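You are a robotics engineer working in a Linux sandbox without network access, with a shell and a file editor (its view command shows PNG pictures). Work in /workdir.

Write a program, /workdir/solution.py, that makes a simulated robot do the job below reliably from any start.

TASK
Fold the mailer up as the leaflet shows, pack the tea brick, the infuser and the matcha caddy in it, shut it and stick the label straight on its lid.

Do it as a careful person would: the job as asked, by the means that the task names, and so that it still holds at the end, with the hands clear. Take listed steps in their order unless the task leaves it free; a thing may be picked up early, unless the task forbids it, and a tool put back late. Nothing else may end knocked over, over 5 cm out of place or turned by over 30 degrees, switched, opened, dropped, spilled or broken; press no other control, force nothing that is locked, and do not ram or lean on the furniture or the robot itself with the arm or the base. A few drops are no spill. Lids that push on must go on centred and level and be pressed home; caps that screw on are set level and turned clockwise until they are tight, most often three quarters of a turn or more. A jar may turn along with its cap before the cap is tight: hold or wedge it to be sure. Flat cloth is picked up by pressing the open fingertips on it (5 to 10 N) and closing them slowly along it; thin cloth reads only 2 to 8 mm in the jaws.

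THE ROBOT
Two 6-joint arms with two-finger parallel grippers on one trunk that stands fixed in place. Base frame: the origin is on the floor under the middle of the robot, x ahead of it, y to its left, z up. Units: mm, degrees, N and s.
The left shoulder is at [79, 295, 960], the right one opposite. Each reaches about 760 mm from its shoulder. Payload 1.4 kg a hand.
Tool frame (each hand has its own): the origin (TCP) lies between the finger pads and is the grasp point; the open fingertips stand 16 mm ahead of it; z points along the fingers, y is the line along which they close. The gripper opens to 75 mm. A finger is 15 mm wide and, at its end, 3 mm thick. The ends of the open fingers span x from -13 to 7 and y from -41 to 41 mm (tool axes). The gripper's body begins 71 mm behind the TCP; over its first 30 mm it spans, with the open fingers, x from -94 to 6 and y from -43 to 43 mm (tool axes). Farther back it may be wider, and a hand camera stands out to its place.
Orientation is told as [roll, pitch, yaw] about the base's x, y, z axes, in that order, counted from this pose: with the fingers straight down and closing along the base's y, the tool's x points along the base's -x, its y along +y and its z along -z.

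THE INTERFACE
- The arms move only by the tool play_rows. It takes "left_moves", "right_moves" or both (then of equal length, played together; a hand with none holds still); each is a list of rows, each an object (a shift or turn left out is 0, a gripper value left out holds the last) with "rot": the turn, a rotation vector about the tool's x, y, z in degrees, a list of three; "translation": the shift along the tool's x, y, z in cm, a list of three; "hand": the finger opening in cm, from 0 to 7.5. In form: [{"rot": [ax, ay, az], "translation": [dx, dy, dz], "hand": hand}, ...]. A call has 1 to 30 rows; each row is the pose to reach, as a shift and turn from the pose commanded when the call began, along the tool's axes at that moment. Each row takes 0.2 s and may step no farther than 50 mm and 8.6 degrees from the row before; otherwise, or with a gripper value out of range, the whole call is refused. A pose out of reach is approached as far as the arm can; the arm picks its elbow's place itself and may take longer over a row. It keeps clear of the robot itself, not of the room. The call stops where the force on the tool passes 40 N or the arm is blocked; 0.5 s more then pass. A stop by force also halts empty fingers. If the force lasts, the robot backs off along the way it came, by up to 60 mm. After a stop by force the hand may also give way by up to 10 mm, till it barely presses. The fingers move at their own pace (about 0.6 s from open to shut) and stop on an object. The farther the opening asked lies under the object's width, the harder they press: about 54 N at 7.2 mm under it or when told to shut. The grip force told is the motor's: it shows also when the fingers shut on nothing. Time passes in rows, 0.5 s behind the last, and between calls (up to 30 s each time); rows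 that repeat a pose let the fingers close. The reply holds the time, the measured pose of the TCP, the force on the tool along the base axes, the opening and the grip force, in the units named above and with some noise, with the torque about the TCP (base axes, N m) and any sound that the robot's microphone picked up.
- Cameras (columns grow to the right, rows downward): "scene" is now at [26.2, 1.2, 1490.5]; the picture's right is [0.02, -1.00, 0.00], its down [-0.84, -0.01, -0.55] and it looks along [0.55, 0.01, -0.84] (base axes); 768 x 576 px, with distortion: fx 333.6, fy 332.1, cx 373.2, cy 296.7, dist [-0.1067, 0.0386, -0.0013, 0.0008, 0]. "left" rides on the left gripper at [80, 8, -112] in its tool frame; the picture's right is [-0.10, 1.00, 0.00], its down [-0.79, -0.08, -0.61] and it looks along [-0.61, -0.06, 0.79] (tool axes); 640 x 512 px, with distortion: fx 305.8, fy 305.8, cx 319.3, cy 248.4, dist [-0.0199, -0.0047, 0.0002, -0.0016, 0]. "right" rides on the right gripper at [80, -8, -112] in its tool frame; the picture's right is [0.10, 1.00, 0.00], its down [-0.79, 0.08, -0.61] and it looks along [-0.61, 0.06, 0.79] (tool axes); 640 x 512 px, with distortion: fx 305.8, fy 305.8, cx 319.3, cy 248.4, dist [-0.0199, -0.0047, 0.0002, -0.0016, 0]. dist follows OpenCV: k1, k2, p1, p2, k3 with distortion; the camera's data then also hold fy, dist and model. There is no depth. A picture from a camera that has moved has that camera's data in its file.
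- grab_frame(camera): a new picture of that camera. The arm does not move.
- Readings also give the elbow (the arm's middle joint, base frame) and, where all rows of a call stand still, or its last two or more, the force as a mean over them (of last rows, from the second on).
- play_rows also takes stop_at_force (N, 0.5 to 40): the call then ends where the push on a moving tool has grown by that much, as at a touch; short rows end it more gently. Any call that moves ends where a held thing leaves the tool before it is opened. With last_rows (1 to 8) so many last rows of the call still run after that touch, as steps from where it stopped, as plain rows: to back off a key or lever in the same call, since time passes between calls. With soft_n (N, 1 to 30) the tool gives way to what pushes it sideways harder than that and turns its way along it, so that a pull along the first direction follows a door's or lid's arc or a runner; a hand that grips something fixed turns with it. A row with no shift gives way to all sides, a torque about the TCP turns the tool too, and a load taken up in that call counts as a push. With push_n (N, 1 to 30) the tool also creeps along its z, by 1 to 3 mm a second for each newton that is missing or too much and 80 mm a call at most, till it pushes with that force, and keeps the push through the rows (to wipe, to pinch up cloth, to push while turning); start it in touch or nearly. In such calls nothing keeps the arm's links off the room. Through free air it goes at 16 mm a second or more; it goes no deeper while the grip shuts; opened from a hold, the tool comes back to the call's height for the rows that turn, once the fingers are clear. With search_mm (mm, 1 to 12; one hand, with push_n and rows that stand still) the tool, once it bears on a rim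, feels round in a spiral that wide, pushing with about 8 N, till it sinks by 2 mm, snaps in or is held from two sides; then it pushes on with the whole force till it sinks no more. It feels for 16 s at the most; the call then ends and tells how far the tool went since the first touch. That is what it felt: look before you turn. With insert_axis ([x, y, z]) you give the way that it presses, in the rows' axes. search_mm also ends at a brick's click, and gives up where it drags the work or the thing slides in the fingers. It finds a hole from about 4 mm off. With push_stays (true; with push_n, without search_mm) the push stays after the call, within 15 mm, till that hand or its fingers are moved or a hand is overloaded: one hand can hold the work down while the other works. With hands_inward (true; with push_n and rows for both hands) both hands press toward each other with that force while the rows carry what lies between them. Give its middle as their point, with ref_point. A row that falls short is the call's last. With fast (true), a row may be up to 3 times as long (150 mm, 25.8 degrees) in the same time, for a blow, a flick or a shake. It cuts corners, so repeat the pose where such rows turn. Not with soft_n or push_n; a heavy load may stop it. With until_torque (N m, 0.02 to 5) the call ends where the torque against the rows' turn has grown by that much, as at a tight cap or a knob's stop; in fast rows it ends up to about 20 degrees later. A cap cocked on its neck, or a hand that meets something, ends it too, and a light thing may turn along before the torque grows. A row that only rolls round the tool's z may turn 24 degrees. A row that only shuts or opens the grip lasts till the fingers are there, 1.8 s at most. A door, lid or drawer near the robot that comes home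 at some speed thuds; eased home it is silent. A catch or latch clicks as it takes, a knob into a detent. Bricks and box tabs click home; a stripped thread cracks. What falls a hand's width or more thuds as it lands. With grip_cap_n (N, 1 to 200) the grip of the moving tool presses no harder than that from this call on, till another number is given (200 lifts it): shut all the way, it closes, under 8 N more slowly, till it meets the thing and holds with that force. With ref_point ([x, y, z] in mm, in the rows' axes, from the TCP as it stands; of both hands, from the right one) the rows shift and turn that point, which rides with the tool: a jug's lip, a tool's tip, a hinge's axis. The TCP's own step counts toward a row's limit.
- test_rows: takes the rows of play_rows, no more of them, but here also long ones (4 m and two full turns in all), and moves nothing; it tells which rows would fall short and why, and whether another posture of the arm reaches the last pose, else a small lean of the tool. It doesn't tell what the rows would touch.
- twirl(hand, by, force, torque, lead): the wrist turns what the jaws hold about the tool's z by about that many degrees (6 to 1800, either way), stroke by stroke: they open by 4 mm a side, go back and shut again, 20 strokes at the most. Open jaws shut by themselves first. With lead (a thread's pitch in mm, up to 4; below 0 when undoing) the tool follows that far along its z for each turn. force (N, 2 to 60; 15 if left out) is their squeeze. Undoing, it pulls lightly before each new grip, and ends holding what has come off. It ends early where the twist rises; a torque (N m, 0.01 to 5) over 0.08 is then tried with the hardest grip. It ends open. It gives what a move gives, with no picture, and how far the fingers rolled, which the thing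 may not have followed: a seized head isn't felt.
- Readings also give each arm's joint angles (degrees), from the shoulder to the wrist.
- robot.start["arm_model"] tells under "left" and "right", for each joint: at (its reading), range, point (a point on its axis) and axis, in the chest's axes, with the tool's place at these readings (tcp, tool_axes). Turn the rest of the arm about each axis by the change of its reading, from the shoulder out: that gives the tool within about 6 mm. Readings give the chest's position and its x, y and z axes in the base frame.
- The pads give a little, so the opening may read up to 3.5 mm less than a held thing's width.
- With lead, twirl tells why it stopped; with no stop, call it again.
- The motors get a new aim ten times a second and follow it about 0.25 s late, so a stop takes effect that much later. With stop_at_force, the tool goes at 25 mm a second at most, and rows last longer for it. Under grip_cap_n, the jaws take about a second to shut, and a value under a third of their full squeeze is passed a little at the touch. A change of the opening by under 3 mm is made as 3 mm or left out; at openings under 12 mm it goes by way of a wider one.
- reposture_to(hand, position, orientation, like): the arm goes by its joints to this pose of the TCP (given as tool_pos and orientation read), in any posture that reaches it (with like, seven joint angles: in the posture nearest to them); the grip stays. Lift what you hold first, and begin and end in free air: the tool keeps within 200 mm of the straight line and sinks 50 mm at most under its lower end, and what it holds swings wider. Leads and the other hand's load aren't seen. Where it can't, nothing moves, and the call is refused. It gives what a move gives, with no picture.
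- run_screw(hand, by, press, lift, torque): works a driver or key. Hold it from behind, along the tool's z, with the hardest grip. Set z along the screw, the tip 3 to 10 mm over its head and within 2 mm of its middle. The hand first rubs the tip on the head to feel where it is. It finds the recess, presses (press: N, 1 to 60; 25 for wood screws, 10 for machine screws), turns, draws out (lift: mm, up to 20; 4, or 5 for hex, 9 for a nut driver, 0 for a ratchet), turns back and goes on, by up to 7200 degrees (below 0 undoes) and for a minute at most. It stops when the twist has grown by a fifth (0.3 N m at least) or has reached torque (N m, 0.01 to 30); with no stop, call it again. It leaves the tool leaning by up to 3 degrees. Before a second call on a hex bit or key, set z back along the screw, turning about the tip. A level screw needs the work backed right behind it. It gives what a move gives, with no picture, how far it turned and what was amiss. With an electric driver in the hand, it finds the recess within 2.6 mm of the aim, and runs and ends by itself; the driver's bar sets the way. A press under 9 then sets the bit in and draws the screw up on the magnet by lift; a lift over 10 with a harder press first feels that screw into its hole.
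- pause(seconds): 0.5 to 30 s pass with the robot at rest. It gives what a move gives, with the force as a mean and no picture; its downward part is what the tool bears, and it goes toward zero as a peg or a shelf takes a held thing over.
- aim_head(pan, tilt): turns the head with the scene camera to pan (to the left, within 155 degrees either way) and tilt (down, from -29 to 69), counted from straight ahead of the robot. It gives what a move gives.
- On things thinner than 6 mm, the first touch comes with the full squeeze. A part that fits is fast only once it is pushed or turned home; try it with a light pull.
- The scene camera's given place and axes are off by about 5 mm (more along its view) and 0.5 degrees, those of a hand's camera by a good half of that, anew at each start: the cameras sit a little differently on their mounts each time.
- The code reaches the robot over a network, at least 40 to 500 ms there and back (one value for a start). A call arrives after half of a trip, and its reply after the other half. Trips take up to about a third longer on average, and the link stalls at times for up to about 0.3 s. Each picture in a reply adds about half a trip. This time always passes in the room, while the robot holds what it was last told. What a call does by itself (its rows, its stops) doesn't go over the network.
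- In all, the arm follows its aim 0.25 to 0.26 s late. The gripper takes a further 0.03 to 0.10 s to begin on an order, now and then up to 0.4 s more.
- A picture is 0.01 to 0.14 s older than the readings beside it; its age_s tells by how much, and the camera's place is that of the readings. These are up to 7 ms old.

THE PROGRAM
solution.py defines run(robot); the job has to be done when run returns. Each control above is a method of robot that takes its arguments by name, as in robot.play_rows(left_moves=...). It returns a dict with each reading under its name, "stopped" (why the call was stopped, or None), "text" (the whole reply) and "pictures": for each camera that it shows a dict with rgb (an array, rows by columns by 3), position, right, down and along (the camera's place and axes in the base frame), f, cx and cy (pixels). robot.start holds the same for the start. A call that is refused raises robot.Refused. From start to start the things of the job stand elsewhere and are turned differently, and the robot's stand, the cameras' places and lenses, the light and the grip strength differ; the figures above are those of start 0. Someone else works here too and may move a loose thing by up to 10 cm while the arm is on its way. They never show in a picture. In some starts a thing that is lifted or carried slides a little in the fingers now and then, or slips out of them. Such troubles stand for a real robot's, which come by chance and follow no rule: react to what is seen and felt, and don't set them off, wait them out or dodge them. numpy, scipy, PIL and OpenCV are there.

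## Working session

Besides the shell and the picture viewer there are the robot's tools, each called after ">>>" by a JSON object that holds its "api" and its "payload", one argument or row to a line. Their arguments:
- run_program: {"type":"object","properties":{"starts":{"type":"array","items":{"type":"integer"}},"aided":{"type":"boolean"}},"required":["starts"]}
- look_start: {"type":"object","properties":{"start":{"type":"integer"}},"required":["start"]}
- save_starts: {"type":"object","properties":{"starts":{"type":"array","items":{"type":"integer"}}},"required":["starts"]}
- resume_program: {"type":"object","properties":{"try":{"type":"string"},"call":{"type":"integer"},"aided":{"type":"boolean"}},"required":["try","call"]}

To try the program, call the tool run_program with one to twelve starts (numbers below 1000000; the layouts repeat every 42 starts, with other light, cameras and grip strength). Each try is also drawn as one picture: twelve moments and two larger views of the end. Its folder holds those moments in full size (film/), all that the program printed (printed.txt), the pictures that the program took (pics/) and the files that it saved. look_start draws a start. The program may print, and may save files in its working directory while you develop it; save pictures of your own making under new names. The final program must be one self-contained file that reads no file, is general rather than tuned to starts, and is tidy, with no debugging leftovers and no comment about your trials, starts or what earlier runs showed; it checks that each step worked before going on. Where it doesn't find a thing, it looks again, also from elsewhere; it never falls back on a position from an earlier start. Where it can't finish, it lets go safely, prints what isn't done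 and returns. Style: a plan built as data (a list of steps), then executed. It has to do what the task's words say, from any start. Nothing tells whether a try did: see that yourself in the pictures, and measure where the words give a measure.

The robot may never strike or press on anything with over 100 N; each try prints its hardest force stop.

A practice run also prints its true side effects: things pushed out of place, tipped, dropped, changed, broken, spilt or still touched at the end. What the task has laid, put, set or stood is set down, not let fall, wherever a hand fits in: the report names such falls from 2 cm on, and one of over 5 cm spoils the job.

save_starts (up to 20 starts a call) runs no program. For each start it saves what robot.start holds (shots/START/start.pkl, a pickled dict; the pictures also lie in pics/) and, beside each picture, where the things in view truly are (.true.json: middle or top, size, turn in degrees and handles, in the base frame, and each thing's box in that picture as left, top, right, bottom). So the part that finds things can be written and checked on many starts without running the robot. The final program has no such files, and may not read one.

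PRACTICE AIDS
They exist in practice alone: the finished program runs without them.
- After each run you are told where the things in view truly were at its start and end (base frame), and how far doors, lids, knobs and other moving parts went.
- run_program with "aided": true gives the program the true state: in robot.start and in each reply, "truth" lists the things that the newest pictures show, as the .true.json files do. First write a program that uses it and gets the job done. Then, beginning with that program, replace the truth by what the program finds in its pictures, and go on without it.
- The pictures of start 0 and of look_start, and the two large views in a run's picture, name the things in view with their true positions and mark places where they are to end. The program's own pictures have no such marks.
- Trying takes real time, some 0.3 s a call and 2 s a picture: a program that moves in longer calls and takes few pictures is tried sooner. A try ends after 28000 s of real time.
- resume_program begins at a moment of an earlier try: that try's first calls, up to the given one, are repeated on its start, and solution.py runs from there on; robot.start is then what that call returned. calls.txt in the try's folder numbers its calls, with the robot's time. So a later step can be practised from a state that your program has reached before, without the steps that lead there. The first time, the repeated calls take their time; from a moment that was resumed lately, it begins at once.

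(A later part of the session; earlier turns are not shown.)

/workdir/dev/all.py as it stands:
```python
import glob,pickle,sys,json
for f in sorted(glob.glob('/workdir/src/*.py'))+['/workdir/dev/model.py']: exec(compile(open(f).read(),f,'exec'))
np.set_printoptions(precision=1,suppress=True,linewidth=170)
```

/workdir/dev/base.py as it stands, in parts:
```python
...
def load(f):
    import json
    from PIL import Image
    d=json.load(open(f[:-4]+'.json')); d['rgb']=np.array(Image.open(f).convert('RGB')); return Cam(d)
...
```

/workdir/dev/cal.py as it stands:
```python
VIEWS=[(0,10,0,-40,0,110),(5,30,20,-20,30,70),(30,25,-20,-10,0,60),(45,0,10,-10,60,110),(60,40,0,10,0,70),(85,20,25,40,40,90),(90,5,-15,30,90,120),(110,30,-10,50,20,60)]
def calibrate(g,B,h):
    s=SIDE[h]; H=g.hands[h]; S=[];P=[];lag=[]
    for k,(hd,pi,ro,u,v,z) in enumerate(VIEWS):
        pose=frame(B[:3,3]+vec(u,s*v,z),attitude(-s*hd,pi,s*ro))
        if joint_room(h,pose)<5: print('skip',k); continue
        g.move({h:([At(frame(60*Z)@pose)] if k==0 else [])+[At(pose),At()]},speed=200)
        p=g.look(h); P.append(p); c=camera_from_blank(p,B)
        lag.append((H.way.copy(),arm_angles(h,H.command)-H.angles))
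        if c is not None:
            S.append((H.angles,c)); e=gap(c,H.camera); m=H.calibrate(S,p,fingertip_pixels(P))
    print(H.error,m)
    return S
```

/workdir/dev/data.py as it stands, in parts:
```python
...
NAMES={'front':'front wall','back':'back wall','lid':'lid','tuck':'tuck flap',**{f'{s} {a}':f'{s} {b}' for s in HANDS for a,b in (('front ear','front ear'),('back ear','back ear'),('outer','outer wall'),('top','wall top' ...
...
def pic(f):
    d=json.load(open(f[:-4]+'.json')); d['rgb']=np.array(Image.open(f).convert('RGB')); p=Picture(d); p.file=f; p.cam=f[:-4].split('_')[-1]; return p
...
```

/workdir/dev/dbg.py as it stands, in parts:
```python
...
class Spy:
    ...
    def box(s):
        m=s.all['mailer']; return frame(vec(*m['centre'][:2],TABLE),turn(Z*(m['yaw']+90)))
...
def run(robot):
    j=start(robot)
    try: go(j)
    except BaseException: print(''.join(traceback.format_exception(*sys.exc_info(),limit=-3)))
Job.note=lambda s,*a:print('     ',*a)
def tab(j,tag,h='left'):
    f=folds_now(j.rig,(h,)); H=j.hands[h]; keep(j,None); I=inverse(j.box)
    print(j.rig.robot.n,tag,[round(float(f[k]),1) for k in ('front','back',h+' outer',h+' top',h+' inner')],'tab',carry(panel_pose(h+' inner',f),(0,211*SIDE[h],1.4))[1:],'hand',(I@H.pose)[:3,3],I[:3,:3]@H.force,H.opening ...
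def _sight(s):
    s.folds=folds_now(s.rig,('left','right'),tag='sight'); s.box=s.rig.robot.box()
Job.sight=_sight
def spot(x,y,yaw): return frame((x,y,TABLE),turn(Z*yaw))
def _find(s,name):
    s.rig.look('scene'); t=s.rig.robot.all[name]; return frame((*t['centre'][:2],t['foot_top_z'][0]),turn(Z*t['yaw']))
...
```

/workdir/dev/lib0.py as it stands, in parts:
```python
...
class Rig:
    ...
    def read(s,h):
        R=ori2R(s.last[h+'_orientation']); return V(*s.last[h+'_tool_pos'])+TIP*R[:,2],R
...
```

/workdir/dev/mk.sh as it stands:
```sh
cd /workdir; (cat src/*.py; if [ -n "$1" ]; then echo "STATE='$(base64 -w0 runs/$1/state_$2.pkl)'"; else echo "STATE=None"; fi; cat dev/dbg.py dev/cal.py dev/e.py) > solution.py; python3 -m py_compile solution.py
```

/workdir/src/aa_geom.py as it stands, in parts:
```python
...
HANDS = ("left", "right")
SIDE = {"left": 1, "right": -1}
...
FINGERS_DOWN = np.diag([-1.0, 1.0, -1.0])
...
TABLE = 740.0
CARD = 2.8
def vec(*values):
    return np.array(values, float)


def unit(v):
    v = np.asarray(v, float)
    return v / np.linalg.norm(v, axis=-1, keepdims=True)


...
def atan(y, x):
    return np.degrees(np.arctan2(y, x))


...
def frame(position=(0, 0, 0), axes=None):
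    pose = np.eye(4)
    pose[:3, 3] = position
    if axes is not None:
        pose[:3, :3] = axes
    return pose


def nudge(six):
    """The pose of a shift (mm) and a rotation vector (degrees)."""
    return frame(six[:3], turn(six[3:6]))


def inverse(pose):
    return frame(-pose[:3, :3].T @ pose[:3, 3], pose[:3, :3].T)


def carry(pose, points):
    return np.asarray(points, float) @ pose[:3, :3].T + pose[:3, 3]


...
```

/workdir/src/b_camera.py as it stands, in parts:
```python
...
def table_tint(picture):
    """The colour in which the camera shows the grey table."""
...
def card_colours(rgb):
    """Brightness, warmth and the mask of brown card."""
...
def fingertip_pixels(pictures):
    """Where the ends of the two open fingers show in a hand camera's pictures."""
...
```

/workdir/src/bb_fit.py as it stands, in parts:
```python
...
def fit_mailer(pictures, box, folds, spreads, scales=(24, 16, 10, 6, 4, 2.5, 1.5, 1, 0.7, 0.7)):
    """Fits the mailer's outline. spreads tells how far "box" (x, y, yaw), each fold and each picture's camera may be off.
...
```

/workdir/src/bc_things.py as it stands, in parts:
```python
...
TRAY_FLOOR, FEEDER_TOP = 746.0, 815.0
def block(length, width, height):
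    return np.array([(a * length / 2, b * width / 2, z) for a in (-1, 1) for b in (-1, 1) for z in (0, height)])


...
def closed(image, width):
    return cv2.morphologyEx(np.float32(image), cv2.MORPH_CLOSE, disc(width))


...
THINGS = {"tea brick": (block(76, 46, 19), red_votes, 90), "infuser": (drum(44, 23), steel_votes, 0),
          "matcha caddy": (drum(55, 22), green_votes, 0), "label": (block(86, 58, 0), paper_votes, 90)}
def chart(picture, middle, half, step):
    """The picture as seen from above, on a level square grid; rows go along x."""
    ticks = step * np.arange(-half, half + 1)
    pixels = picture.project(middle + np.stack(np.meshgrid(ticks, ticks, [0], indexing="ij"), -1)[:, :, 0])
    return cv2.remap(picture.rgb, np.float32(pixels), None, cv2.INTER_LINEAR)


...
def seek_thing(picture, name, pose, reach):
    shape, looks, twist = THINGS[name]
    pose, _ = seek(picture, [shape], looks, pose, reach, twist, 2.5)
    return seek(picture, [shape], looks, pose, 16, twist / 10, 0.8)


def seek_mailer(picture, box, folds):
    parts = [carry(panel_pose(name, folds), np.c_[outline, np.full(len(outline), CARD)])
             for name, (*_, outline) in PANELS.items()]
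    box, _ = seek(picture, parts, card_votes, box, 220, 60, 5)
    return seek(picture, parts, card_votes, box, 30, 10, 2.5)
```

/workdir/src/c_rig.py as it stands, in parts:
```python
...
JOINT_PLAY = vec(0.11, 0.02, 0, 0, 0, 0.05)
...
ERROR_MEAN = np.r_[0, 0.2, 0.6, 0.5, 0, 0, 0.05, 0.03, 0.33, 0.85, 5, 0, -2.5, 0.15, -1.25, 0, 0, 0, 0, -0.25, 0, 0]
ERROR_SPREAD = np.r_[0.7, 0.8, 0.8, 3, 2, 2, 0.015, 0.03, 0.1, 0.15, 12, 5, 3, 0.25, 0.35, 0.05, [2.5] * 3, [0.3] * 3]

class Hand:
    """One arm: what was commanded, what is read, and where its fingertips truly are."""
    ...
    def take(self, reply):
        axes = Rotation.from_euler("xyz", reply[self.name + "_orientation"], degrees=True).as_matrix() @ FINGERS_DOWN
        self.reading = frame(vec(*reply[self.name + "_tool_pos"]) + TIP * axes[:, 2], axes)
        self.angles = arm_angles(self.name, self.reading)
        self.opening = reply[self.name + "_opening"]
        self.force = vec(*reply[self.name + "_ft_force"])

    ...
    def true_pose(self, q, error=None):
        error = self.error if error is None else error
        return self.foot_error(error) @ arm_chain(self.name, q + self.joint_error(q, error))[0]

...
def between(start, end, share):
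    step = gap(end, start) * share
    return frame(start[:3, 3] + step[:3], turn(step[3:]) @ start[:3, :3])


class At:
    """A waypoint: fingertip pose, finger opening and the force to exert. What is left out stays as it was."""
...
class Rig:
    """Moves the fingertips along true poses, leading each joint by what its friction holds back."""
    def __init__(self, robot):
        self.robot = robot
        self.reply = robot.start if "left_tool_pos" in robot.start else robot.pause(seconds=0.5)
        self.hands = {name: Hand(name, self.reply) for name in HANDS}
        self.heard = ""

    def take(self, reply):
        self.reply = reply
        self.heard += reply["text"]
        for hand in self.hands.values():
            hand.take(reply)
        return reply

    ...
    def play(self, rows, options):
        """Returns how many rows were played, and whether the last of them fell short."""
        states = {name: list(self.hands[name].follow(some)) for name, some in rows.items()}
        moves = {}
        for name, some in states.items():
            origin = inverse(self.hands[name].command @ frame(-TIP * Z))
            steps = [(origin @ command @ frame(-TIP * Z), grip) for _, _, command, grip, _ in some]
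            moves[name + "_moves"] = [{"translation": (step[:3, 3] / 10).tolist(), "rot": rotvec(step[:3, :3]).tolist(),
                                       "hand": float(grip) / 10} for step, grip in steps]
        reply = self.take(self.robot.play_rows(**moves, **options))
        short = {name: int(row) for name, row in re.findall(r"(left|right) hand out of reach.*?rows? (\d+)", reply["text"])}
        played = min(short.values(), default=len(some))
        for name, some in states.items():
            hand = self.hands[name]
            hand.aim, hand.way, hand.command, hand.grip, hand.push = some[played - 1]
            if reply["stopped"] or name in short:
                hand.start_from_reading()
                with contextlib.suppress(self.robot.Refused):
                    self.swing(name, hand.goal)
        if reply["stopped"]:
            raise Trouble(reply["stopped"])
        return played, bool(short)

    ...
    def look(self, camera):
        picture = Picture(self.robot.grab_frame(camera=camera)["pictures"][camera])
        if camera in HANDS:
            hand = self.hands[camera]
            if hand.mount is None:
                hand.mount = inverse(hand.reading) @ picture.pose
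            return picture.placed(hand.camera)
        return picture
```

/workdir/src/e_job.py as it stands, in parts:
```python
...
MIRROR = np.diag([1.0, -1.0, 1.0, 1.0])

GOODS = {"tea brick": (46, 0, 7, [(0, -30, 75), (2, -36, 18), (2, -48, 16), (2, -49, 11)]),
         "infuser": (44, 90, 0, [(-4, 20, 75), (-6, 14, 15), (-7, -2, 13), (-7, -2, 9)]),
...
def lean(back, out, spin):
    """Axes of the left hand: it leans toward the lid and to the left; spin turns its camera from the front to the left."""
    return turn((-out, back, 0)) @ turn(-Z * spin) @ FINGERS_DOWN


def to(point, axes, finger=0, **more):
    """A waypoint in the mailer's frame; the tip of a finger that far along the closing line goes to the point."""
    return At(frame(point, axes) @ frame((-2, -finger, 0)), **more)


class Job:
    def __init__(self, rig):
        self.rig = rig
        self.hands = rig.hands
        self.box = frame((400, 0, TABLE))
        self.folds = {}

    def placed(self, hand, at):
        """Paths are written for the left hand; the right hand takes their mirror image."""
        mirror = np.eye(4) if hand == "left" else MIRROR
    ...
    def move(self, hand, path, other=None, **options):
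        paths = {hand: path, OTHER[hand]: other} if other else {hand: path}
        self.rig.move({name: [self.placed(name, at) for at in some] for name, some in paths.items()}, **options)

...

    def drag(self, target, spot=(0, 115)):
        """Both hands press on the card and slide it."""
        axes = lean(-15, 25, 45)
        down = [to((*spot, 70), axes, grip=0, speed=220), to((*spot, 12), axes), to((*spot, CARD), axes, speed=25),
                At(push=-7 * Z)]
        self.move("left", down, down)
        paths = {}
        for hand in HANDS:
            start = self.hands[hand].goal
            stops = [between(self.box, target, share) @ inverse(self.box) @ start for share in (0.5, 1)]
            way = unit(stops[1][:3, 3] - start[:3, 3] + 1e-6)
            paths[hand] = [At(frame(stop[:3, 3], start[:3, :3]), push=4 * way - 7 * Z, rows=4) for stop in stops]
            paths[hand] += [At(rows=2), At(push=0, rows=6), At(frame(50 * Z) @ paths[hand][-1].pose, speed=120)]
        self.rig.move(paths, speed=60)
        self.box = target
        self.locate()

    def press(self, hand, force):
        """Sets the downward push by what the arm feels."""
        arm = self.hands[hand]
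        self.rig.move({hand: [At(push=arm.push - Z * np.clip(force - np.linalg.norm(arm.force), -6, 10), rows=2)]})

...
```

```bash
cd /workdir; cp -r src /tmp/src_073; cat >> src/bc_things.py <<'E'


def table_depth(picture):
    """From where to where along x the table is free: its front edge, and the leaflet's foot under its brown drawings."""
    rgb, ticks = chart(picture, vec(550, 0, TABLE), 100, 4), np.arange(150, 951, 4)
    blue = np.percentile(rgb[..., 2], 70, axis=1)
    labels, _ = ndimage.label(closed(card_colours(rgb)[2], 5))
    drawings = (labels > 0) & (labels != 1 + np.bincount(labels.ravel())[1:].argmax())
    behind = ticks[(drawings.sum(1) > 8) & (ticks > 550)]
    return ticks[np.argmax(blue > 0.75 * np.median(blue))], min(behind, default=950) - 35
E
python3 - <<'E'
s=open('/workdir/src/c_rig.py').read()
s=s.replace("12, 5, 3, 0.25","14, 10, 3, 0.25")
s=s.replace('''        self.heard = ""

''','''        self.heard = ""
        self.tints = {}

''',1)
s=s[:s.index("        if camera in HANDS:")]+'''        if camera in HANDS:
            hand = self.hands[camera]
            if hand.mount is None:
                hand.mount = inverse(hand.reading) @ picture.pose
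            picture.pose = hand.camera
        if camera not in self.tints:
            self.tints[camera] = table_tint(picture)
        picture.rgb /= self.tints[camera]
        return picture
'''
s=s.replace('"hand": float(grip) / 10}','"hand": float(min(grip, 75)) / 10}')
open('/workdir/src/c_rig.py','w').write(s)
s=open('/workdir/src/e_job.py').read()
a=s.index("    def drag("); b=s.index("    def press(")
s=s[:a]+'''    def stand_back(self):
        self.rig.move({hand: [At(frame((270, s * 480, 940), FINGERS_DOWN), 75)] for hand, s in SIDE.items()}, speed=220)

    def survey(self):
        self.stand_back()
        self.rig.take(self.rig.robot.aim_head(pan=0, tilt=58))
        for hand in HANDS:
            self.rig.look(hand)
        scene = self.rig.look("scene")
        self.box, score = seek_mailer(scene, self.box, {})
        self.front, self.rear = table_depth(scene)
        for name in THINGS:
            middle = (420, -320, FEEDER_TOP) if name == "label" else (460, 370, TRAY_FLOOR)
            self.places[name], s = seek_thing(scene, name, frame(middle), 230)
            self.note(name, s)
        self.left = min(self.places[name][1, 3] for name in GOODS)
        self.right = carry(self.places["label"], block(118, 120, 0) + 40 * X)[:, 1].max()
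        self.note('survey', score, self.front, self.rear, self.left, self.right)

    def between_things(self, y, left, right):
        """The y nearest to the wished one that leaves so much room to the goods and to the feeder."""
        low, high = self.right + right, self.left - left
        return np.clip(y, low, high) if low < high else (2 * low + high) / 3

    def drag(self, target):
        """Both hands press on the card and slide it."""
        def distance(spot):
            return max(abs(carry(pose, (spot[0], s * spot[1], 0))[0] - 430) for pose in (self.box, target) for s in (1, -1))

        u, v = min([(0, 115), (82, 108), (165, 90)][:1 if self.folds.get("back") else 3], key=distance)
        paths = {}
        for hand, s in SIDE.items():
            axes = lean(-15, s * 25, s * 45)
            start, *stops = (carry(between(self.box, target, share), (u, s * v, CARD)) for share in (0, 0.5, 1))
            push = 4 * unit(stops[-1] - start + 1e-6) - 8 * Z
            paths[hand] = [At(frame(start + 100 * Z, axes), 0, speed=220), At(frame(start + 15 * Z, axes), speed=120),
                           At(frame(start, axes), speed=30), At(push=-8 * Z),
                           *(At(frame(stop, axes), push=push, rows=4) for stop in stops), At(rows=2), At(push=0, rows=6),
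                           At(frame(stops[-1] + 100 * Z, axes), speed=150)]
        self.rig.move(paths, speed=60)
        self.box = target

    def calibrate(self, hand):
        """Looks at the blank from several postures to learn where the fingertips truly are."""
        arm, pictures, sightings = self.hands[hand], [], []
        mirror = np.eye(4) if hand == "left" else MIRROR
        for point, axes in VIEWS:
            middle = frame((415, np.clip(self.box[1, 3], -60, 70), TABLE))
            self.rig.move({hand: [At(middle @ mirror @ to(point, lean(*axes)).pose @ mirror, 75), At()]}, speed=220)
            pictures.append(self.rig.look(hand))
        self.stand_back()

'''+s[b:]
s=s.replace('''        self.folds = {}

''','''        self.folds = {}
        self.places = {}

''',1).replace('''GOODS = {''','''VIEWS = [((-20, 290, 150), (-25, 10, 20)), ((-10, 60, 110), (0, 10, 45)), ((-10, 0, 60), (-25, -10, 30)),
         ((20, 90, 55), (-48, 24, -12)), ((60, 100, 110), (0, 55, 0)), ((-80, 34, 55), (-35, 35, 90)),
         ((-10, 65, 88), (0, 50, 90)), ((0, 200, 130), (-5, 30, 90))]
GOODS = {''',1)
open('/workdir/src/e_job.py','w').write(s)
s=open('/workdir/dev/dbg.py').read()
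s=s.replace('''    try: go(j)
''','''    global JOB; JOB=j
    try: go(j)
''').replace('''limit=-3)))
''','''limit=-3)))
    pickle.dump(LOOKS,open('looks.pkl','wb'))
LOOKS=[]
_look=Rig.look
def look(g,c):
    p=_look(g,c); H=g.hands.get(c)
    LOOKS.append(dict(n=g.robot.n,cam=c,pose=p.pose,tint=g.tints[c],hand=H and dict(H.__dict__),box=JOB.box,folds=dict(JOB.folds),T=g.robot.T,all=dict(g.robot.all),step=getattr(JOB,'step','')))
    return p
Rig.look=look
''')
s=s.replace("Job.note=lambda s,*a:print('     ',*a)","Job.note=lambda s,*a:print('  ',*[round(float(x),2) if isinstance(x,(float,np.floating)) else x for x in a])")
open('/workdir/dev/dbg.py','w').write(s)
E
sed -i 's# dev/cal.py##' dev/mk.sh; cp dev/e.py dev/label_073.py
cat > dev/e.py <<'E'
def xyw(b): return np.round([b[0,3],b[1,3],atan(b[1,0],b[0,0])])
def go(j):
    j.survey(); g=j.rig; b0=g.robot.box()
    x=min(np.clip(j.front+122,415,440),j.rear-280)
    target=spot(x,j.between_things(-25,290,240),20)
    j.drag(target); j.stand_back(); g.look('scene'); j.note(xyw(b0),xyw(target),xyw(g.robot.box())); j.box=g.robot.box()
    for h in HANDS: j.calibrate(h)
E
sh dev/mk.sh
```

```text
(no output)
```

>>> {"api": "run_program", "payload": {
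  "starts": [0,3,5,6,12,14],
  "aided": true
}}

```text
start 0: the program ran to its end; ended at 78 s after 43 calls; force stops 0; side effects: none; picture: runs/075_start0/film.png
truly, at the start (base frame, mm): mailer middle [475.0, 54.0, 741.0], turned -97.0 degrees; tea brick middle [488.0, 349.0, 755.0], turned -79.0 degrees; mailer inside top [479.0, 53.0, 743.0], turned -97.0 degrees; infuser middle [569.0, 364.0, 757.0], turned -83.0 degrees; matcha caddy middle [407.0, 348.0, 757.0], turned -83.0 degrees; label middle [472.0, -301.0, 815.0], turned -129.0 degrees; mailer right front ear middle [380.0, -50.0, 741.0], turned to -0.0 degrees (shut 90.0, open 0.0); mailer front wall middle [393.0, 63.0, 741.0], turned to 0.0 degrees (shut 90.0, open 0.0); mailer left front ear middle [407.0, 177.0, 741.0], turned to -0.0 degrees (shut 90.0, open 0.0); mailer right outer wall middle [460.0, -67.0, 741.0], turned to -0.0 degrees (shut 90.0, open 0.0); mailer right wall top middle [457.0, -97.0, 741.0], turned to 0.0 degrees (shut 90.0, open 0.0); mailer right inner wall middle [453.0, -127.0, 741.0], turned to 0.0 degrees (shut 90.0, open 0.0); mailer left wall top middle [493.0, 204.0, 741.0], turned to 0.0 degrees (shut 90.0, open 0.0); mailer left inner wall middle [496.0, 234.0, 741.0], turned to 0.0 degrees (shut 90.0, open 0.0); mailer left outer wall middle [489.0, 174.0, 741.0], turned to -0.0 degrees (shut 90.0, open 0.0); order tray middle [492.0, 354.0, 744.0], turned -83.0 degrees
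truly, at the end (base frame, mm): mailer middle [438.0, 5.0, 742.0], turned -76.0 degrees; tea brick middle [488.0, 349.0, 755.0], turned -79.0 degrees; mailer inside top [442.0, 6.0, 743.0], turned -76.0 degrees; infuser middle [569.0, 364.0, 757.0], turned -83.0 degrees; matcha caddy middle [407.0, 348.0, 757.0], turned -83.0 degrees; label middle [472.0, -301.0, 815.0], turned -129.0 degrees; order tray middle [492.0, 354.0, 744.0], turned -83.0 degrees; label feeder middle [503.0, -326.0, 777.0], turned -129.0 degrees; mailer left inner wall middle [395.0, 182.0, 742.0], turned to -0.0 degrees (shut 90.0, open 0.0); mailer left wall top middle [402.0, 152.0, 742.0], turned to 0.4 degrees (shut 90.0, open 0.0); mailer left outer wall middle [409.0, 122.0, 742.0], turned to -0.0 degrees (shut 90.0, open 0.0); mailer right front ear middle [386.0, -126.0, 742.0], turned to 0.1 degrees (shut 90.0, open 0.0); mailer right inner wall middle [482.0, -172.0, 742.0], turned to 0.0 degrees (shut 90.0, open 0.0); mailer left front ear middle [332.0, 96.0, 742.0], turned to 0.0 degrees (shut 90.0, open 0.0); mailer right wall top middle [474.0, -143.0, 742.0], turned to 0.2 degrees (shut 90.0, open 0.0); mailer left back ear middle [490.0, 135.0, 742.0], turned to 0.1 degrees (shut 90.0, open 0.0)
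truly, parts that move: mailer right front ear turns from 90 (shut) to 0 (open) degrees: -0 at the start, -0 to 0.1 on the way, 0.1 at the end; mailer front wall turns from 90 (shut) to 0 (open) degrees: 0 at the start, 0 to 0.1 on the way, 0.1 at the end; mailer left front ear turns from 90 (shut) to 0 (open) degrees: -0 at the start, -0 to -0 on the way, 0 at the end; mailer right outer wall turns from 90 (shut) to 0 (open) degrees: -0 at the start, -0 to -0 on the way, -0 at the end; mailer right wall top turns from 90 (shut) to 0 (open) degrees: 0 at the start, 0 to 0.2 on the way, 0.2 at the end; mailer right inner wall turns from 90 (shut) to 0 (open) degrees: 0 at the start, 0 to 0 on the way, 0 at the end; mailer left wall top turns from 90 (shut) to 0 (open) degrees: 0 at the start, 0 to 0.4 on the way, 0.4 at the end; mailer left inner wall turns from 90 (shut) to 0 (open) degrees: 0 at the start, 0 to 0 on the way, -0 at the end

start 3: the program ran to its end; ended at 61 s after 43 calls; force stops 0; side effects: none; picture: runs/075_start3/film.png
truly, at the start (base frame, mm): mailer middle [284.0, -55.0, 741.0], turned -71.0 degrees; tea brick middle [408.0, 300.0, 755.0], turned 76.0 degrees; mailer inside top [288.0, -54.0, 743.0], turned -71.0 degrees; infuser middle [328.0, 322.0, 757.0], turned 72.0 degrees; matcha caddy middle [482.0, 267.0, 757.0], turned 72.0 degrees; label middle [299.0, -394.0, 815.0], turned -84.0 degrees; mailer right outer wall middle [324.0, -169.0, 741.0], turned to -0.0 degrees (shut 90.0, open 0.0); mailer right wall top middle [334.0, -198.0, 741.0], turned to 0.0 degrees (shut 90.0, open 0.0); mailer right back ear middle [399.0, -136.0, 741.0], turned to 0.0 degrees (shut 90.0, open 0.0); mailer right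 front ear middle [245.0, -190.0, 741.0], turned to -0.0 degrees (shut 90.0, open 0.0); mailer back wall middle [363.0, -27.0, 741.0], turned to -0.0 degrees (shut 90.0, open 0.0); mailer front wall middle [206.0, -82.0, 741.0], turned to 0.0 degrees (shut 90.0, open 0.0); mailer right inner wall middle [344.0, -227.0, 741.0], turned to 0.0 degrees (shut 90.0, open 0.0); mailer right lid wing middle [474.0, -97.0, 741.0], turned to 0.0 degrees (shut 90.0, open 0.0); mailer lid middle [439.0, -1.0, 741.0], turned to -0.0 degrees (shut 90.0, open 0.0); mailer left outer wall middle [244.0, 59.0, 741.0], turned to -0.0 degrees (shut 90.0, open 0.0)
truly, at the end (base frame, mm): mailer middle [373.0, -25.0, 742.0], turned -70.0 degrees; tea brick middle [408.0, 300.0, 755.0], turned 76.0 degrees; mailer inside top [377.0, -24.0, 743.0], turned -70.0 degrees; infuser middle [328.0, 322.0, 757.0], turned 72.0 degrees; matcha caddy middle [482.0, 267.0, 757.0], turned 72.0 degrees; label middle [299.0, -394.0, 815.0], turned -84.0 degrees; label feeder middle [339.0, -390.0, 777.0], turned -84.0 degrees; order tray middle [402.0, 298.0, 744.0], turned 72.0 degrees; mailer right front ear middle [335.0, -161.0, 742.0], turned to 0.0 degrees (shut 90.0, open 0.0); mailer right inner wall middle [435.0, -196.0, 742.0], turned to 0.0 degrees (shut 90.0, open 0.0); mailer left inner wall middle [310.0, 146.0, 742.0], turned to -0.0 degrees (shut 90.0, open 0.0); mailer right wall top middle [425.0, -168.0, 742.0], turned to 0.0 degrees (shut 90.0, open 0.0); mailer right outer wall middle [414.0, -139.0, 742.0], turned to 0.0 degrees (shut 90.0, open 0.0); mailer left wall top middle [321.0, 117.0, 742.0], turned to -0.0 degrees (shut 90.0, open 0.0)
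truly, parts that move: mailer right outer wall turns from 90 (shut) to 0 (open) degrees: -0 at the start, -0 to -0 on the way, 0 at the end; mailer right wall top turns from 90 (shut) to 0 (open) degrees: 0 at the start, 0 to 0 on the way, 0 at the end; mailer right back ear turns from 90 (shut) to 0 (open) degrees: 0 at the start, 0 to 0 on the way, -0 at the end; mailer right front ear turns from 90 (shut) to 0 (open) degrees: -0 at the start, -0 to -0 on the way, 0 at the end; mailer back wall turns from 90 (shut) to 0 (open) degrees: -0 at the start, -0 to -0 on the way, -0 at the end; mailer front wall turns from 90 (shut) to 0 (open) degrees: 0 at the start, 0 to 0 on the way, 0 at the end; mailer right inner wall turns from 90 (shut) to 0 (open) degrees: 0 at the start, 0 to 0 on the way, 0 at the end; mailer right lid wing turns from 90 (shut) to 0 (open) degrees: 0 at the start, 0 to 0.1 on the way, 0.1 at the end

start 5: the program ran to its end; ended at 15 s after 9 calls; force stops 1, the hardest at 40 N; side effects: none; picture: runs/075_start5/film.png
truly, at the start (base frame, mm): mailer middle [302.0, 72.0, 741.0], turned -120.0 degrees; tea brick middle [383.0, 369.0, 755.0], turned -99.0 degrees; mailer inside top [305.0, 70.0, 743.0], turned -120.0 degrees; infuser middle [465.0, 354.0, 757.0], turned -103.0 degrees; matcha caddy middle [307.0, 396.0, 757.0], turned -103.0 degrees; label middle [368.0, -267.0, 815.0], turned -126.0 degrees; mailer right outer wall middle [241.0, -32.0, 741.0], turned to -0.0 degrees (shut 90.0, open 0.0); mailer right wall top middle [225.0, -59.0, 741.0], turned to 0.0 degrees (shut 90.0, open 0.0); mailer right back ear middle [315.0, -68.0, 741.0], turned to 0.0 degrees (shut 90.0, open 0.0); order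 tray middle [389.0, 372.0, 744.0], turned -103.0 degrees; mailer right inner wall middle [210.0, -85.0, 741.0], turned to 0.0 degrees (shut 90.0, open 0.0); mailer right front ear middle [174.0, 15.0, 741.0], turned to -0.0 degrees (shut 90.0, open 0.0); mailer back wall middle [374.0, 30.0, 741.0], turned to -0.0 degrees (shut 90.0, open 0.0); mailer front wall middle [231.0, 114.0, 741.0], turned to 0.0 degrees (shut 90.0, open 0.0); mailer right lid wing middle [393.0, -99.0, 741.0], turned to 0.0 degrees (shut 90.0, open 0.0); mailer left front ear middle [289.0, 212.0, 741.0], turned to -0.0 degrees (shut 90.0, open 0.0)
truly, at the end (base frame, mm): mailer middle [362.0, 54.0, 742.0], turned -84.0 degrees; tea brick middle [383.0, 369.0, 755.0], turned -99.0 degrees; mailer inside top [366.0, 54.0, 743.0], turned -84.0 degrees; infuser middle [465.0, 354.0, 757.0], turned -103.0 degrees; matcha caddy middle [307.0, 396.0, 757.0], turned -103.0 degrees; label middle [368.0, -267.0, 815.0], turned -126.0 degrees; mailer left back ear middle [431.0, 176.0, 742.0], turned to 0.0 degrees (shut 90.0, open 0.0); mailer right back ear middle [456.0, -51.0, 742.0], turned to 0.1 degrees (shut 90.0, open 0.0); mailer right lid wing middle [538.0, -30.0, 742.0], turned to 0.1 degrees (shut 90.0, open 0.0); mailer left outer wall middle [350.0, 174.0, 742.0], turned to 0.0 degrees (shut 90.0, open 0.0); mailer left wall top middle [346.0, 205.0, 742.0], turned to -0.0 degrees (shut 90.0, open 0.0); mailer left lid wing middle [516.0, 173.0, 742.0], turned to 0.1 degrees (shut 90.0, open 0.0); mailer left inner wall middle [343.0, 235.0, 742.0], turned to -0.0 degrees (shut 90.0, open 0.0); mailer back wall middle [445.0, 63.0, 742.0], turned to 0.0 degrees (shut 90.0, open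 0.0); mailer right outer wall middle [375.0, -67.0, 742.0], turned to 0.0 degrees (shut 90.0, open 0.0); mailer right wall top middle [379.0, -97.0, 742.0], turned to -0.0 degrees (shut 90.0, open 0.0)
truly, parts that move: mailer right outer wall turns from 90 (shut) to 0 (open) degrees: -0 at the start, -0 to -0 on the way, 0 at the end; mailer right wall top turns from 90 (shut) to 0 (open) degrees: 0 at the start, 0 to 0 on the way, -0 at the end; mailer right back ear turns from 90 (shut) to 0 (open) degrees: 0 at the start, 0 to 0.1 on the way, 0.1 at the end; mailer right inner wall turns from 90 (shut) to 0 (open) degrees: 0 at the start, 0 to 0 on the way, 0 at the end; mailer right front ear turns from 90 (shut) to 0 (open) degrees: -0 at the start, -0 to -0 on the way, -0 at the end; mailer back wall turns from 90 (shut) to 0 (open) degrees: -0 at the start, -0 to -0 on the way, 0 at the end; mailer front wall turns from 90 (shut) to 0 (open) degrees: 0 at the start, 0 to 0 on the way, 0 at the end; mailer right lid wing turns from 90 (shut) to 0 (open) degrees: 0 at the start, 0 to 0.1 on the way, 0.1 at the end

start 6: the program ran to its end; ended at 63 s after 43 calls; force stops 0; side effects: none; picture: runs/075_start6/film.png
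truly, at the start (base frame, mm): mailer middle [332.0, 151.0, 741.0], turned -96.0 degrees; tea brick middle [434.0, 441.0, 755.0], turned -90.0 degrees; mailer inside top [336.0, 151.0, 743.0], turned -96.0 degrees; infuser middle [517.0, 439.0, 757.0], turned -94.0 degrees; matcha caddy middle [355.0, 456.0, 757.0], turned -94.0 degrees; label middle [355.0, -217.0, 815.0], turned -95.0 degrees; mailer right front ear middle [239.0, 46.0, 741.0], turned to -0.0 degrees (shut 90.0, open 0.0); mailer right outer wall middle [319.0, 31.0, 741.0], turned to -0.0 degrees (shut 90.0, open 0.0); mailer right wall top middle [316.0, 0.0, 741.0], turned to 0.0 degrees (shut 90.0, open 0.0); mailer right inner wall middle [313.0, -30.0, 741.0], turned to 0.0 degrees (shut 90.0, open 0.0); mailer front wall middle [249.0, 160.0, 741.0], turned to 0.0 degrees (shut 90.0, open 0.0); mailer right back ear middle [401.0, 29.0, 741.0], turned to 0.0 degrees (shut 90.0, open 0.0); mailer left inner wall middle [350.0, 332.0, 741.0], turned to 0.0 degrees (shut 90.0, open 0.0); mailer left wall top middle [347.0, 302.0, 741.0], turned to 0.0 degrees (shut 90.0, open 0.0); mailer left outer wall middle [344.0, 271.0, 741.0], turned to -0.0 degrees (shut 90.0, open 0.0); mailer left front ear middle [262.0, 273.0, 741.0], turned to -0.0 degrees (shut 90.0, open 0.0)
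truly, at the end (base frame, mm): mailer middle [377.0, 91.0, 742.0], turned -74.0 degrees; tea brick middle [434.0, 441.0, 755.0], turned -90.0 degrees; mailer inside top [381.0, 92.0, 743.0], turned -74.0 degrees; infuser middle [517.0, 439.0, 757.0], turned -94.0 degrees; matcha caddy middle [355.0, 456.0, 757.0], turned -94.0 degrees; label middle [355.0, -217.0, 815.0], turned -95.0 degrees; order tray middle [439.0, 445.0, 744.0], turned -94.0 degrees; mailer left inner wall middle [328.0, 267.0, 742.0], turned to -0.0 degrees (shut 90.0, open 0.0); mailer left wall top middle [336.0, 237.0, 742.0], turned to -0.0 degrees (shut 90.0, open 0.0); label feeder middle [395.0, -220.0, 777.0], turned -95.0 degrees; mailer left outer wall middle [345.0, 208.0, 742.0], turned to 0.0 degrees (shut 90.0, open 0.0); mailer left back ear middle [425.0, 223.0, 742.0], turned to 0.0 degrees (shut 90.0, open 0.0); mailer left front ear middle [268.0, 179.0, 742.0], turned to 0.0 degrees (shut 90.0, open 0.0); mailer left lid wing middle [509.0, 234.0, 742.0], turned to 0.1 degrees (shut 90.0, open 0.0)
truly, parts that move: mailer right front ear turns from 90 (shut) to 0 (open) degrees: -0 at the start, -0 to -0 on the way, 0 at the end; mailer right outer wall turns from 90 (shut) to 0 (open) degrees: -0 at the start, -0 to -0 on the way, 0 at the end; mailer right wall top turns from 90 (shut) to 0 (open) degrees: 0 at the start, 0 to 0 on the way, -0 at the end; mailer right inner wall turns from 90 (shut) to 0 (open) degrees: 0 at the start, 0 to 0 on the way, -0 at the end; mailer front wall turns from 90 (shut) to 0 (open) degrees: 0 at the start, 0 to 0 on the way, -0 at the end; mailer right back ear turns from 90 (shut) to 0 (open) degrees: 0 at the start, 0 to 0 on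 the way, -0 at the end; mailer left inner wall turns from 90 (shut) to 0 (open) degrees: 0 at the start, 0 to 0 on the way, -0 at the end; mailer left wall top turns from 90 (shut) to 0 (open) degrees: 0 at the start, 0 to 0 on the way, -0 at the end

start 12: the program ran to its end; ended at 63 s after 43 calls; force stops 0; side effects: none; picture: runs/075_start12/film.png
truly, at the start (base frame, mm): mailer middle [367.0, 49.0, 741.0], turned -62.0 degrees; tea brick middle [468.0, 413.0, 755.0], turned 77.0 degrees; mailer inside top [371.0, 51.0, 743.0], turned -62.0 degrees; infuser middle [388.0, 434.0, 757.0], turned 73.0 degrees; matcha caddy middle [542.0, 381.0, 757.0], turned 73.0 degrees; label middle [388.0, -300.0, 815.0], turned -86.0 degrees; mailer front wall middle [294.0, 10.0, 741.0], turned to 0.0 degrees (shut 90.0, open 0.0); mailer left front ear middle [241.0, 111.0, 741.0], turned to -0.0 degrees (shut 90.0, open 0.0); mailer right front ear middle [348.0, -91.0, 741.0], turned to -0.0 degrees (shut 90.0, open 0.0); mailer left outer wall middle [310.0, 156.0, 741.0], turned to -0.0 degrees (shut 90.0, open 0.0); mailer right outer wall middle [424.0, -58.0, 741.0], turned to -0.0 degrees (shut 90.0, open 0.0); mailer left wall top middle [296.0, 183.0, 741.0], turned to 0.0 degrees (shut 90.0, open 0.0); mailer right wall top middle [438.0, -86.0, 741.0], turned to 0.0 degrees (shut 90.0, open 0.0); mailer back wall middle [441.0, 88.0, 741.0], turned to -0.0 degrees (shut 90.0, open 0.0); mailer left inner wall middle [282.0, 210.0, 741.0], turned to 0.0 degrees (shut 90.0, open 0.0); mailer right inner wall middle [452.0, -112.0, 741.0], turned to 0.0 degrees (shut 90.0, open 0.0)
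truly, at the end (base frame, mm): mailer middle [369.0, 9.0, 742.0], turned -69.0 degrees; tea brick middle [468.0, 413.0, 755.0], turned 77.0 degrees; mailer inside top [373.0, 10.0, 743.0], turned -69.0 degrees; infuser middle [388.0, 434.0, 757.0], turned 73.0 degrees; matcha caddy middle [542.0, 381.0, 757.0], turned 73.0 degrees; label middle [388.0, -300.0, 815.0], turned -86.0 degrees; order tray middle [462.0, 411.0, 744.0], turned 73.0 degrees; label feeder middle [428.0, -297.0, 777.0], turned -86.0 degrees; mailer left inner wall middle [305.0, 179.0, 742.0], turned to -0.0 degrees (shut 90.0, open 0.0); mailer left wall top middle [316.0, 151.0, 742.0], turned to -0.0 degrees (shut 90.0, open 0.0); mailer right inner wall middle [433.0, -162.0, 742.0], turned to -0.0 degrees (shut 90.0, open 0.0); mailer right front ear middle [333.0, -127.0, 742.0], turned to 0.0 degrees (shut 90.0, open 0.0); mailer left back ear middle [406.0, 145.0, 742.0], turned to 0.0 degrees (shut 90.0, open 0.0); mailer left outer wall middle [327.0, 122.0, 742.0], turned to 0.0 degrees (shut 90.0, open 0.0); mailer right wall top middle [423.0, -133.0, 742.0], turned to -0.0 degrees (shut 90.0, open 0.0); mailer left lid wing middle [488.0, 163.0, 742.0], turned to 0.1 degrees (shut 90.0, open 0.0)
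truly, parts that move: mailer front wall turns from 90 (shut) to 0 (open) degrees: 0 at the start, 0 to 0 on the way, -0 at the end; mailer left front ear turns from 90 (shut) to 0 (open) degrees: -0 at the start, -0 to -0 on the way, 0 at the end; mailer right front ear turns from 90 (shut) to 0 (open) degrees: -0 at the start, -0 to -0 on the way, 0 at the end; mailer left outer wall turns from 90 (shut) to 0 (open) degrees: -0 at the start, -0 to -0 on the way, 0 at the end; mailer right outer wall turns from 90 (shut) to 0 (open) degrees: -0 at the start, -0 to -0 on the way, 0 at the end; mailer left wall top turns from 90 (shut) to 0 (open) degrees: 0 at the start, 0 to 0 on the way, -0 at the end; mailer right wall top turns from 90 (shut) to 0 (open) degrees: 0 at the start, 0 to 0 on the way, -0 at the end; mailer back wall turns from 90 (shut) to 0 (open) degrees: -0 at the start, -0 to -0 on the way, 0 at the end

start 14: the program ran to its end; ended at 66 s after 43 calls; force stops 0; side effects: none; picture: runs/075_start14/film.png
truly, at the start (base frame, mm): mailer middle [350.0, -131.0, 741.0], turned -89.0 degrees; tea brick middle [367.0, 269.0, 755.0], turned -49.0 degrees; mailer inside top [354.0, -131.0, 743.0], turned -89.0 degrees; infuser middle [431.0, 322.0, 757.0], turned -53.0 degrees; matcha caddy middle [298.0, 228.0, 757.0], turned -53.0 degrees; label middle [357.0, -416.0, 815.0], turned -94.0 degrees; mailer front wall middle [267.0, -132.0, 741.0], turned to 0.0 degrees (shut 90.0, open 0.0); order tray middle [369.0, 275.0, 744.0], turned -53.0 degrees; mailer left front ear middle [267.0, -18.0, 741.0], turned to -0.0 degrees (shut 90.0, open 0.0); mailer left outer wall middle [348.0, -10.0, 741.0], turned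 to -0.0 degrees (shut 90.0, open 0.0); mailer back wall middle [433.0, -130.0, 741.0], turned to -0.0 degrees (shut 90.0, open 0.0); mailer right front ear middle [269.0, -246.0, 741.0], turned to -0.0 degrees (shut 90.0, open 0.0); mailer right outer wall middle [351.0, -252.0, 741.0], turned to -0.0 degrees (shut 90.0, open 0.0); mailer left wall top middle [348.0, 21.0, 741.0], turned to 0.0 degrees (shut 90.0, open 0.0); mailer left inner wall middle [348.0, 51.0, 741.0], turned to 0.0 degrees (shut 90.0, open 0.0); mailer left back ear middle [430.0, -16.0, 741.0], turned to 0.0 degrees (shut 90.0, open 0.0)
truly, at the end (base frame, mm): mailer middle [388.0, -72.0, 742.0], turned -72.0 degrees; tea brick middle [367.0, 269.0, 755.0], turned -49.0 degrees; mailer inside top [392.0, -71.0, 743.0], turned -72.0 degrees; infuser middle [431.0, 322.0, 757.0], turned -53.0 degrees; matcha caddy middle [298.0, 228.0, 757.0], turned -53.0 degrees; label middle [357.0, -416.0, 815.0], turned -94.0 degrees; label feeder middle [396.0, -419.0, 777.0], turned -94.0 degrees; order tray middle [369.0, 275.0, 744.0], turned -53.0 degrees; mailer right front ear middle [347.0, -206.0, 742.0], turned to 0.0 degrees (shut 90.0, open 0.0); mailer right inner wall middle [446.0, -245.0, 742.0], turned to -0.0 degrees (shut 90.0, open 0.0); mailer right wall top middle [436.0, -216.0, 742.0], turned to -0.0 degrees (shut 90.0, open 0.0); mailer right outer wall middle [426.0, -187.0, 742.0], turned to 0.0 degrees (shut 90.0, open 0.0); mailer left inner wall middle [331.0, 101.0, 742.0], turned to 0.0 degrees (shut 90.0, open 0.0); mailer front wall middle [310.0, -98.0, 742.0], turned to 0.0 degrees (shut 90.0, open 0.0)
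truly, parts that move: mailer front wall turns from 90 (shut) to 0 (open) degrees: 0 at the start, 0 to 0 on the way, 0 at the end; mailer left front ear turns from 90 (shut) to 0 (open) degrees: -0 at the start, -0 to -0 on the way, 0 at the end; mailer left outer wall turns from 90 (shut) to 0 (open) degrees: -0 at the start, -0 to -0 on the way, 0 at the end; mailer back wall turns from 90 (shut) to 0 (open) degrees: -0 at the start, -0 to -0 on the way, 0 at the end; mailer right front ear turns from 90 (shut) to 0 (open) degrees: -0 at the start, -0 to -0 on the way, 0 at the end; mailer right outer wall turns from 90 (shut) to 0 (open) degrees: -0 at the start, -0 to -0 on the way, 0 at the end; mailer left wall top turns from 90 (shut) to 0 (open) degrees: 0 at the start, 0 to 0 on the way, 0 at the end; mailer left inner wall turns from 90 (shut) to 0 (open) degrees: 0 at the start, 0 to 0 on the way, 0 at the end
```

```bash
cd /workdir; sh dev/l | tr '\n' ' ' | sed 's/==/\n/g'
```

```text
 runs/075_start0    tea brick 0.97    infuser 0.67    matcha caddy 0.86    label 0.94    survey 0.97 330 771 356.7 -230.49    [475.  54.  -7.] [440.  10.  20.] [438.   5.  14.] 
 runs/075_start12    tea brick 0.96    infuser 0.77    matcha caddy 0.84    label 0.96    survey 0.96 222 651 385.8 -228.1    [367.  49.  28.] [371.  12.  20.] [369.   9.  21.] 
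 runs/075_start14    tea brick 0.94    infuser 0.64    matcha caddy 0.83    label 0.96    survey 0.94 222 667 234.0 -343.69    [ 350. -131.    1.] [387. -56.  20.] [388. -72.  18.] 
 runs/075_start3    tea brick 0.93    infuser 0.43    matcha caddy 0.81    label 0.9    survey 0.9 194 659 265.8 -328.7    [284. -55.  19.] [379. -25.  20.] [373. -25.  20.] 
 runs/075_start5    tea brick 0.96    infuser 0.72    matcha caddy 0.83    label 0.94    survey 0.9 190 663 354.7 -206.99    NOTE 7 ['stops so far: 1, the hardest at 40 N', 'stopped in row 8 (right hand): the force on the tool passed its limit at 40 N (the readings are from after the stop); the commanded pose is now the measured one']    NOTE 8 ['stops so far: 1, the hardest at 40 N']    NOTE 9 ['stops so far: 1, the hardest at 40 N'] Traceback (most recent call last):   File "solution.py", line 894, in drag     self.rig.move(paths, speed=60)     ~~~~~~~~~~~~~^^^^^^^^^^^^^^^^^   File "solution.py", line 723, in move     played, short = self.play({name: some[done:done + 30] for name, some in rows.items()}, options)                     ~~~~~~~~~^^^^^^^^^^^^^^^^^^^^^^^^^^^^^^^^^^^^^^^^^^^^^^^^^^^^^^^^^^^^^^^^^^^^^^   File "solution.py", line 748, in play     raise Trouble(reply["stopped"]) <run_path>.Trouble: stopped in row 8 (right hand): the force on the tool passed its limit at 40 N (the readings are from after the stop); the commanded pose is now the measured one  
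 runs/075_start6    tea brick 0.98    infuser 0.66    matcha caddy 0.89    label 0.96    survey 0.95 226 671 443.3 -152.58    [332. 151.  -6.] [391.  87.  20.] [377.  91.  16.] 
```

```bash
cd /workdir; cat >> dev/data.py <<'E'
def looks(run):
    d=f'/workdir/runs/{run}'; L=pickle.load(open(d+'/looks.pkl','rb'))
    fs=sorted(glob.glob(d+'/pics/*.png'),key=lambda f:int(f.split('/')[-1].split('_')[0]))[-len(L):]
    for l,f in zip(L,fs):
        assert f.endswith(l['cam']+'.png'); l['file']=f
        A=l['all']
        if 'mailer' in A: m=A['mailer']; l['tbox']=spot(*m['centre'][:2],m['yaw']+90); l['tfolds']={k:A['mailer '+v]['now'] for k,v in NAMES.items() if 'mailer '+v in A}
    return L
def lpic(l):
    p=pic(l['file']); p.rgb/=l['tint']; p.pose=l['pose']; return p
def lhand(l):
    H=Hand.__new__(Hand); H.__dict__.update(l['hand']); return H
E
cat > dev/v3.py <<'E'
exec(open('/workdir/dev/data.py').read())
for run in sys.argv[1:]:
  L=looks(run); sc=lpic(L[3]); b,_=seek_mailer(sc,L[3]['box'],{}); f,u,sh=fit_mailer([sc],b,{},{'box':(10,10,3),sc:(5,5,8,.5,.5,.5)},(4,2.5,1.5,1,.7,.5,.5)); B=f['box']
  for h in HANDS:
    V=[l for l in L[4:] if l['cam']==h]; H=lhand(V[0]); P=[lpic(l) for l in V]; tips=fingertip_pixels(P); S=[]; o=[]; t0=time.time()
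    for l,p in zip(V,P):
        q=l['hand']['angles']-JOINT_PLAY*l['hand']['way']; p.pose=H.true_pose(q)@H.mount@nudge(H.error[16:])
        f,u,sh=fit_mailer([p],B,{},{p:(20,20,20,6,6,6)},(40,30,24,16,10,6,4,2.5,1.5,1,.7,.7,.5)); o.append(round(sh[0],2))
        if sh[0]>0.6: S.append((q,f[p],u[p])); m=H.calibrate(S,p,tips)
    print(run,h,np.array(o)*100,m,tips.ravel(),f'{time.time()-t0:.0f}s\n    ',(H.error-ERROR_MEAN)/ERROR_SPREAD)
E
export OMP_NUM_THREADS=1; python3 dev/v3.py 075_start0 075_start3 075_start6 > /tmp/o1 & python3 dev/v3.py 075_start12 075_start14; wait; cat /tmp/o1
```

```text
075_start12 left [ 86.  95.  83.  64.  89.  82. 100.  81.] [1.8 1.2 1.4 1.9 2.7 1.7 1.4 2.3] [247.  221.6 409.2 207.7] 3s
     [ 0.7  0.  -0.9 -1.4 -0.3 -2.7  0.2  0.4  0.  -0.2 -1.3  0.8  1.   0.1  0.5  0.  -1.7 -0.7 -0.4  0.4 -0.2 -0. ]
075_start12 right [85. 91. 84. 59. 82. 74. 89. 90.] [3.1 3.  2.6 2.4 1.8 4.  2. ] [233.5 203.8 395.5 217.9] 3s
     [-0.3 -0.1  0.2 -0.   0.3 -0.2 -0.3  0.2  0.6  0.2  0.3  0.6  0.1  0.4  0.1 -0.   0.7 -0.2 -0.3  0.4  0.5 -0.6]
075_start14 left [89. 96. 92. 68. 87. 79. 96. 84.] [0.9 1.6 1.6 1.9 2.3 1.4 1.6 1.5] [236.9 214.8 397.8 200. ] 3s
     [-0.4  0.  -0.3  0.6  0.1 -0.4  0.1  0.3 -0.2  0.1  0.8  0.9  0.2 -0.6  0.5 -0.   0.3  0.7 -0.8  0.1  1.   1.5]
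075_start14 right [88. 90. 87. 68. 88. 85. 95. 88.] [3.3 2.  3.9 1.9 2.8 1.8 4.  1.5] [234.  197.3 397.6 211.3] 3s
     [-0.5 -0.3 -0.6  0.2  0.5  0.  -0.9  0.3  0.2  0.4  0.4  0.8  0.1  0.3  2.  -0.   0.7  1.4  0.4  0.9  0.  -0.6]
075_start0 left [83. 94. 90. 66. 85. 79. 98. 88.] [3.8 2.7 1.9 3.8 2.3 1.2 1.4 1.4] [234.5 211.  394.8 199.2] 3s
     [ 0.1  0.3  0.1  1.2 -1.  -1.5  0.1  0.3 -0.  -0.6  2.1  1.5 -0.2  0.1 -0.5  0.   0.2  0.8 -1.5 -0.4  0.9 -0.4]
075_start0 right [94. 87. 82. 65. 83. 80. 97. 86.] [2.4 2.8 2.  2.9 3.1 1.8 2.  1.3] [236.6 203.4 398.1 217.3] 3s
     [ 0.1 -0.1  0.8 -0.2 -0.7 -0.3 -0.7 -0.4  0.2 -0.1  0.8  1.5  0.5 -0.6 -0.1  0.   0.3 -0.5 -0.8 -0.1 -0.1 -0.1]
075_start3 left [ 84.  93.  89.  70.  91.  91. 100.  83.] [2.4 1.7 1.5 2.1 1.6 1.4 1.3 2.2] [242.5 219.2 402.8 206.5] 3s
     [ 0.4 -0.1 -0.5 -1.   0.2 -0.5 -0.2  0.6  0.3  0.1 -0.8 -0.1  1.1 -1.   0.8  0.  -0.9 -0.4 -1.4  0.5 -0.4 -0.3]
075_start3 right [87. 90. 88. 71. 83. 85. 90. 86.] [3.2 2.9 2.6 2.  2.6 1.7 4.3 1.8] [235.4 205.1 402.6 219.9] 3s
     [ 0.4  0.3  0.4 -0.5  0.2  0.5 -0.3  0.4  0.3  0.1  0.2 -0.2  0.8 -0.2 -0.6  0.   0.  -1.   1.5 -0.4  0.2 -1. ]
075_start6 left [84. 92. 84. 64. 91. 82. 99. 91.] [2.1 1.  1.8 1.7 4.8 0.8 1.6 1.9] [243.  220.2 402.6 207.7] 3s
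     [ 0.3  0.4 -1.  -0.2 -0.4 -0.9 -0.2  0.4  0.3 -0.2  0.1  0.6  0.3 -0.3  0.   0.  -0.7 -0.4 -1.1  0.5 -1.1 -0.8]
075_start6 right [86. 86. 86. 67. 81. 83. 88. 91.] [2.7 2.7 1.7 3.1 2.5 2.4 2.6 1.8] [238.  210.9 400.9 224.5] 3s
     [-0.4 -1.  -0.  -0.3  0.7  2.1  0.4  0.6 -0.3  0.7  0.3  0.1  0.1 -0.6  1.7 -0.  -0.1 -1.7 -0.4  0.2 -0.5 -0.6]
```

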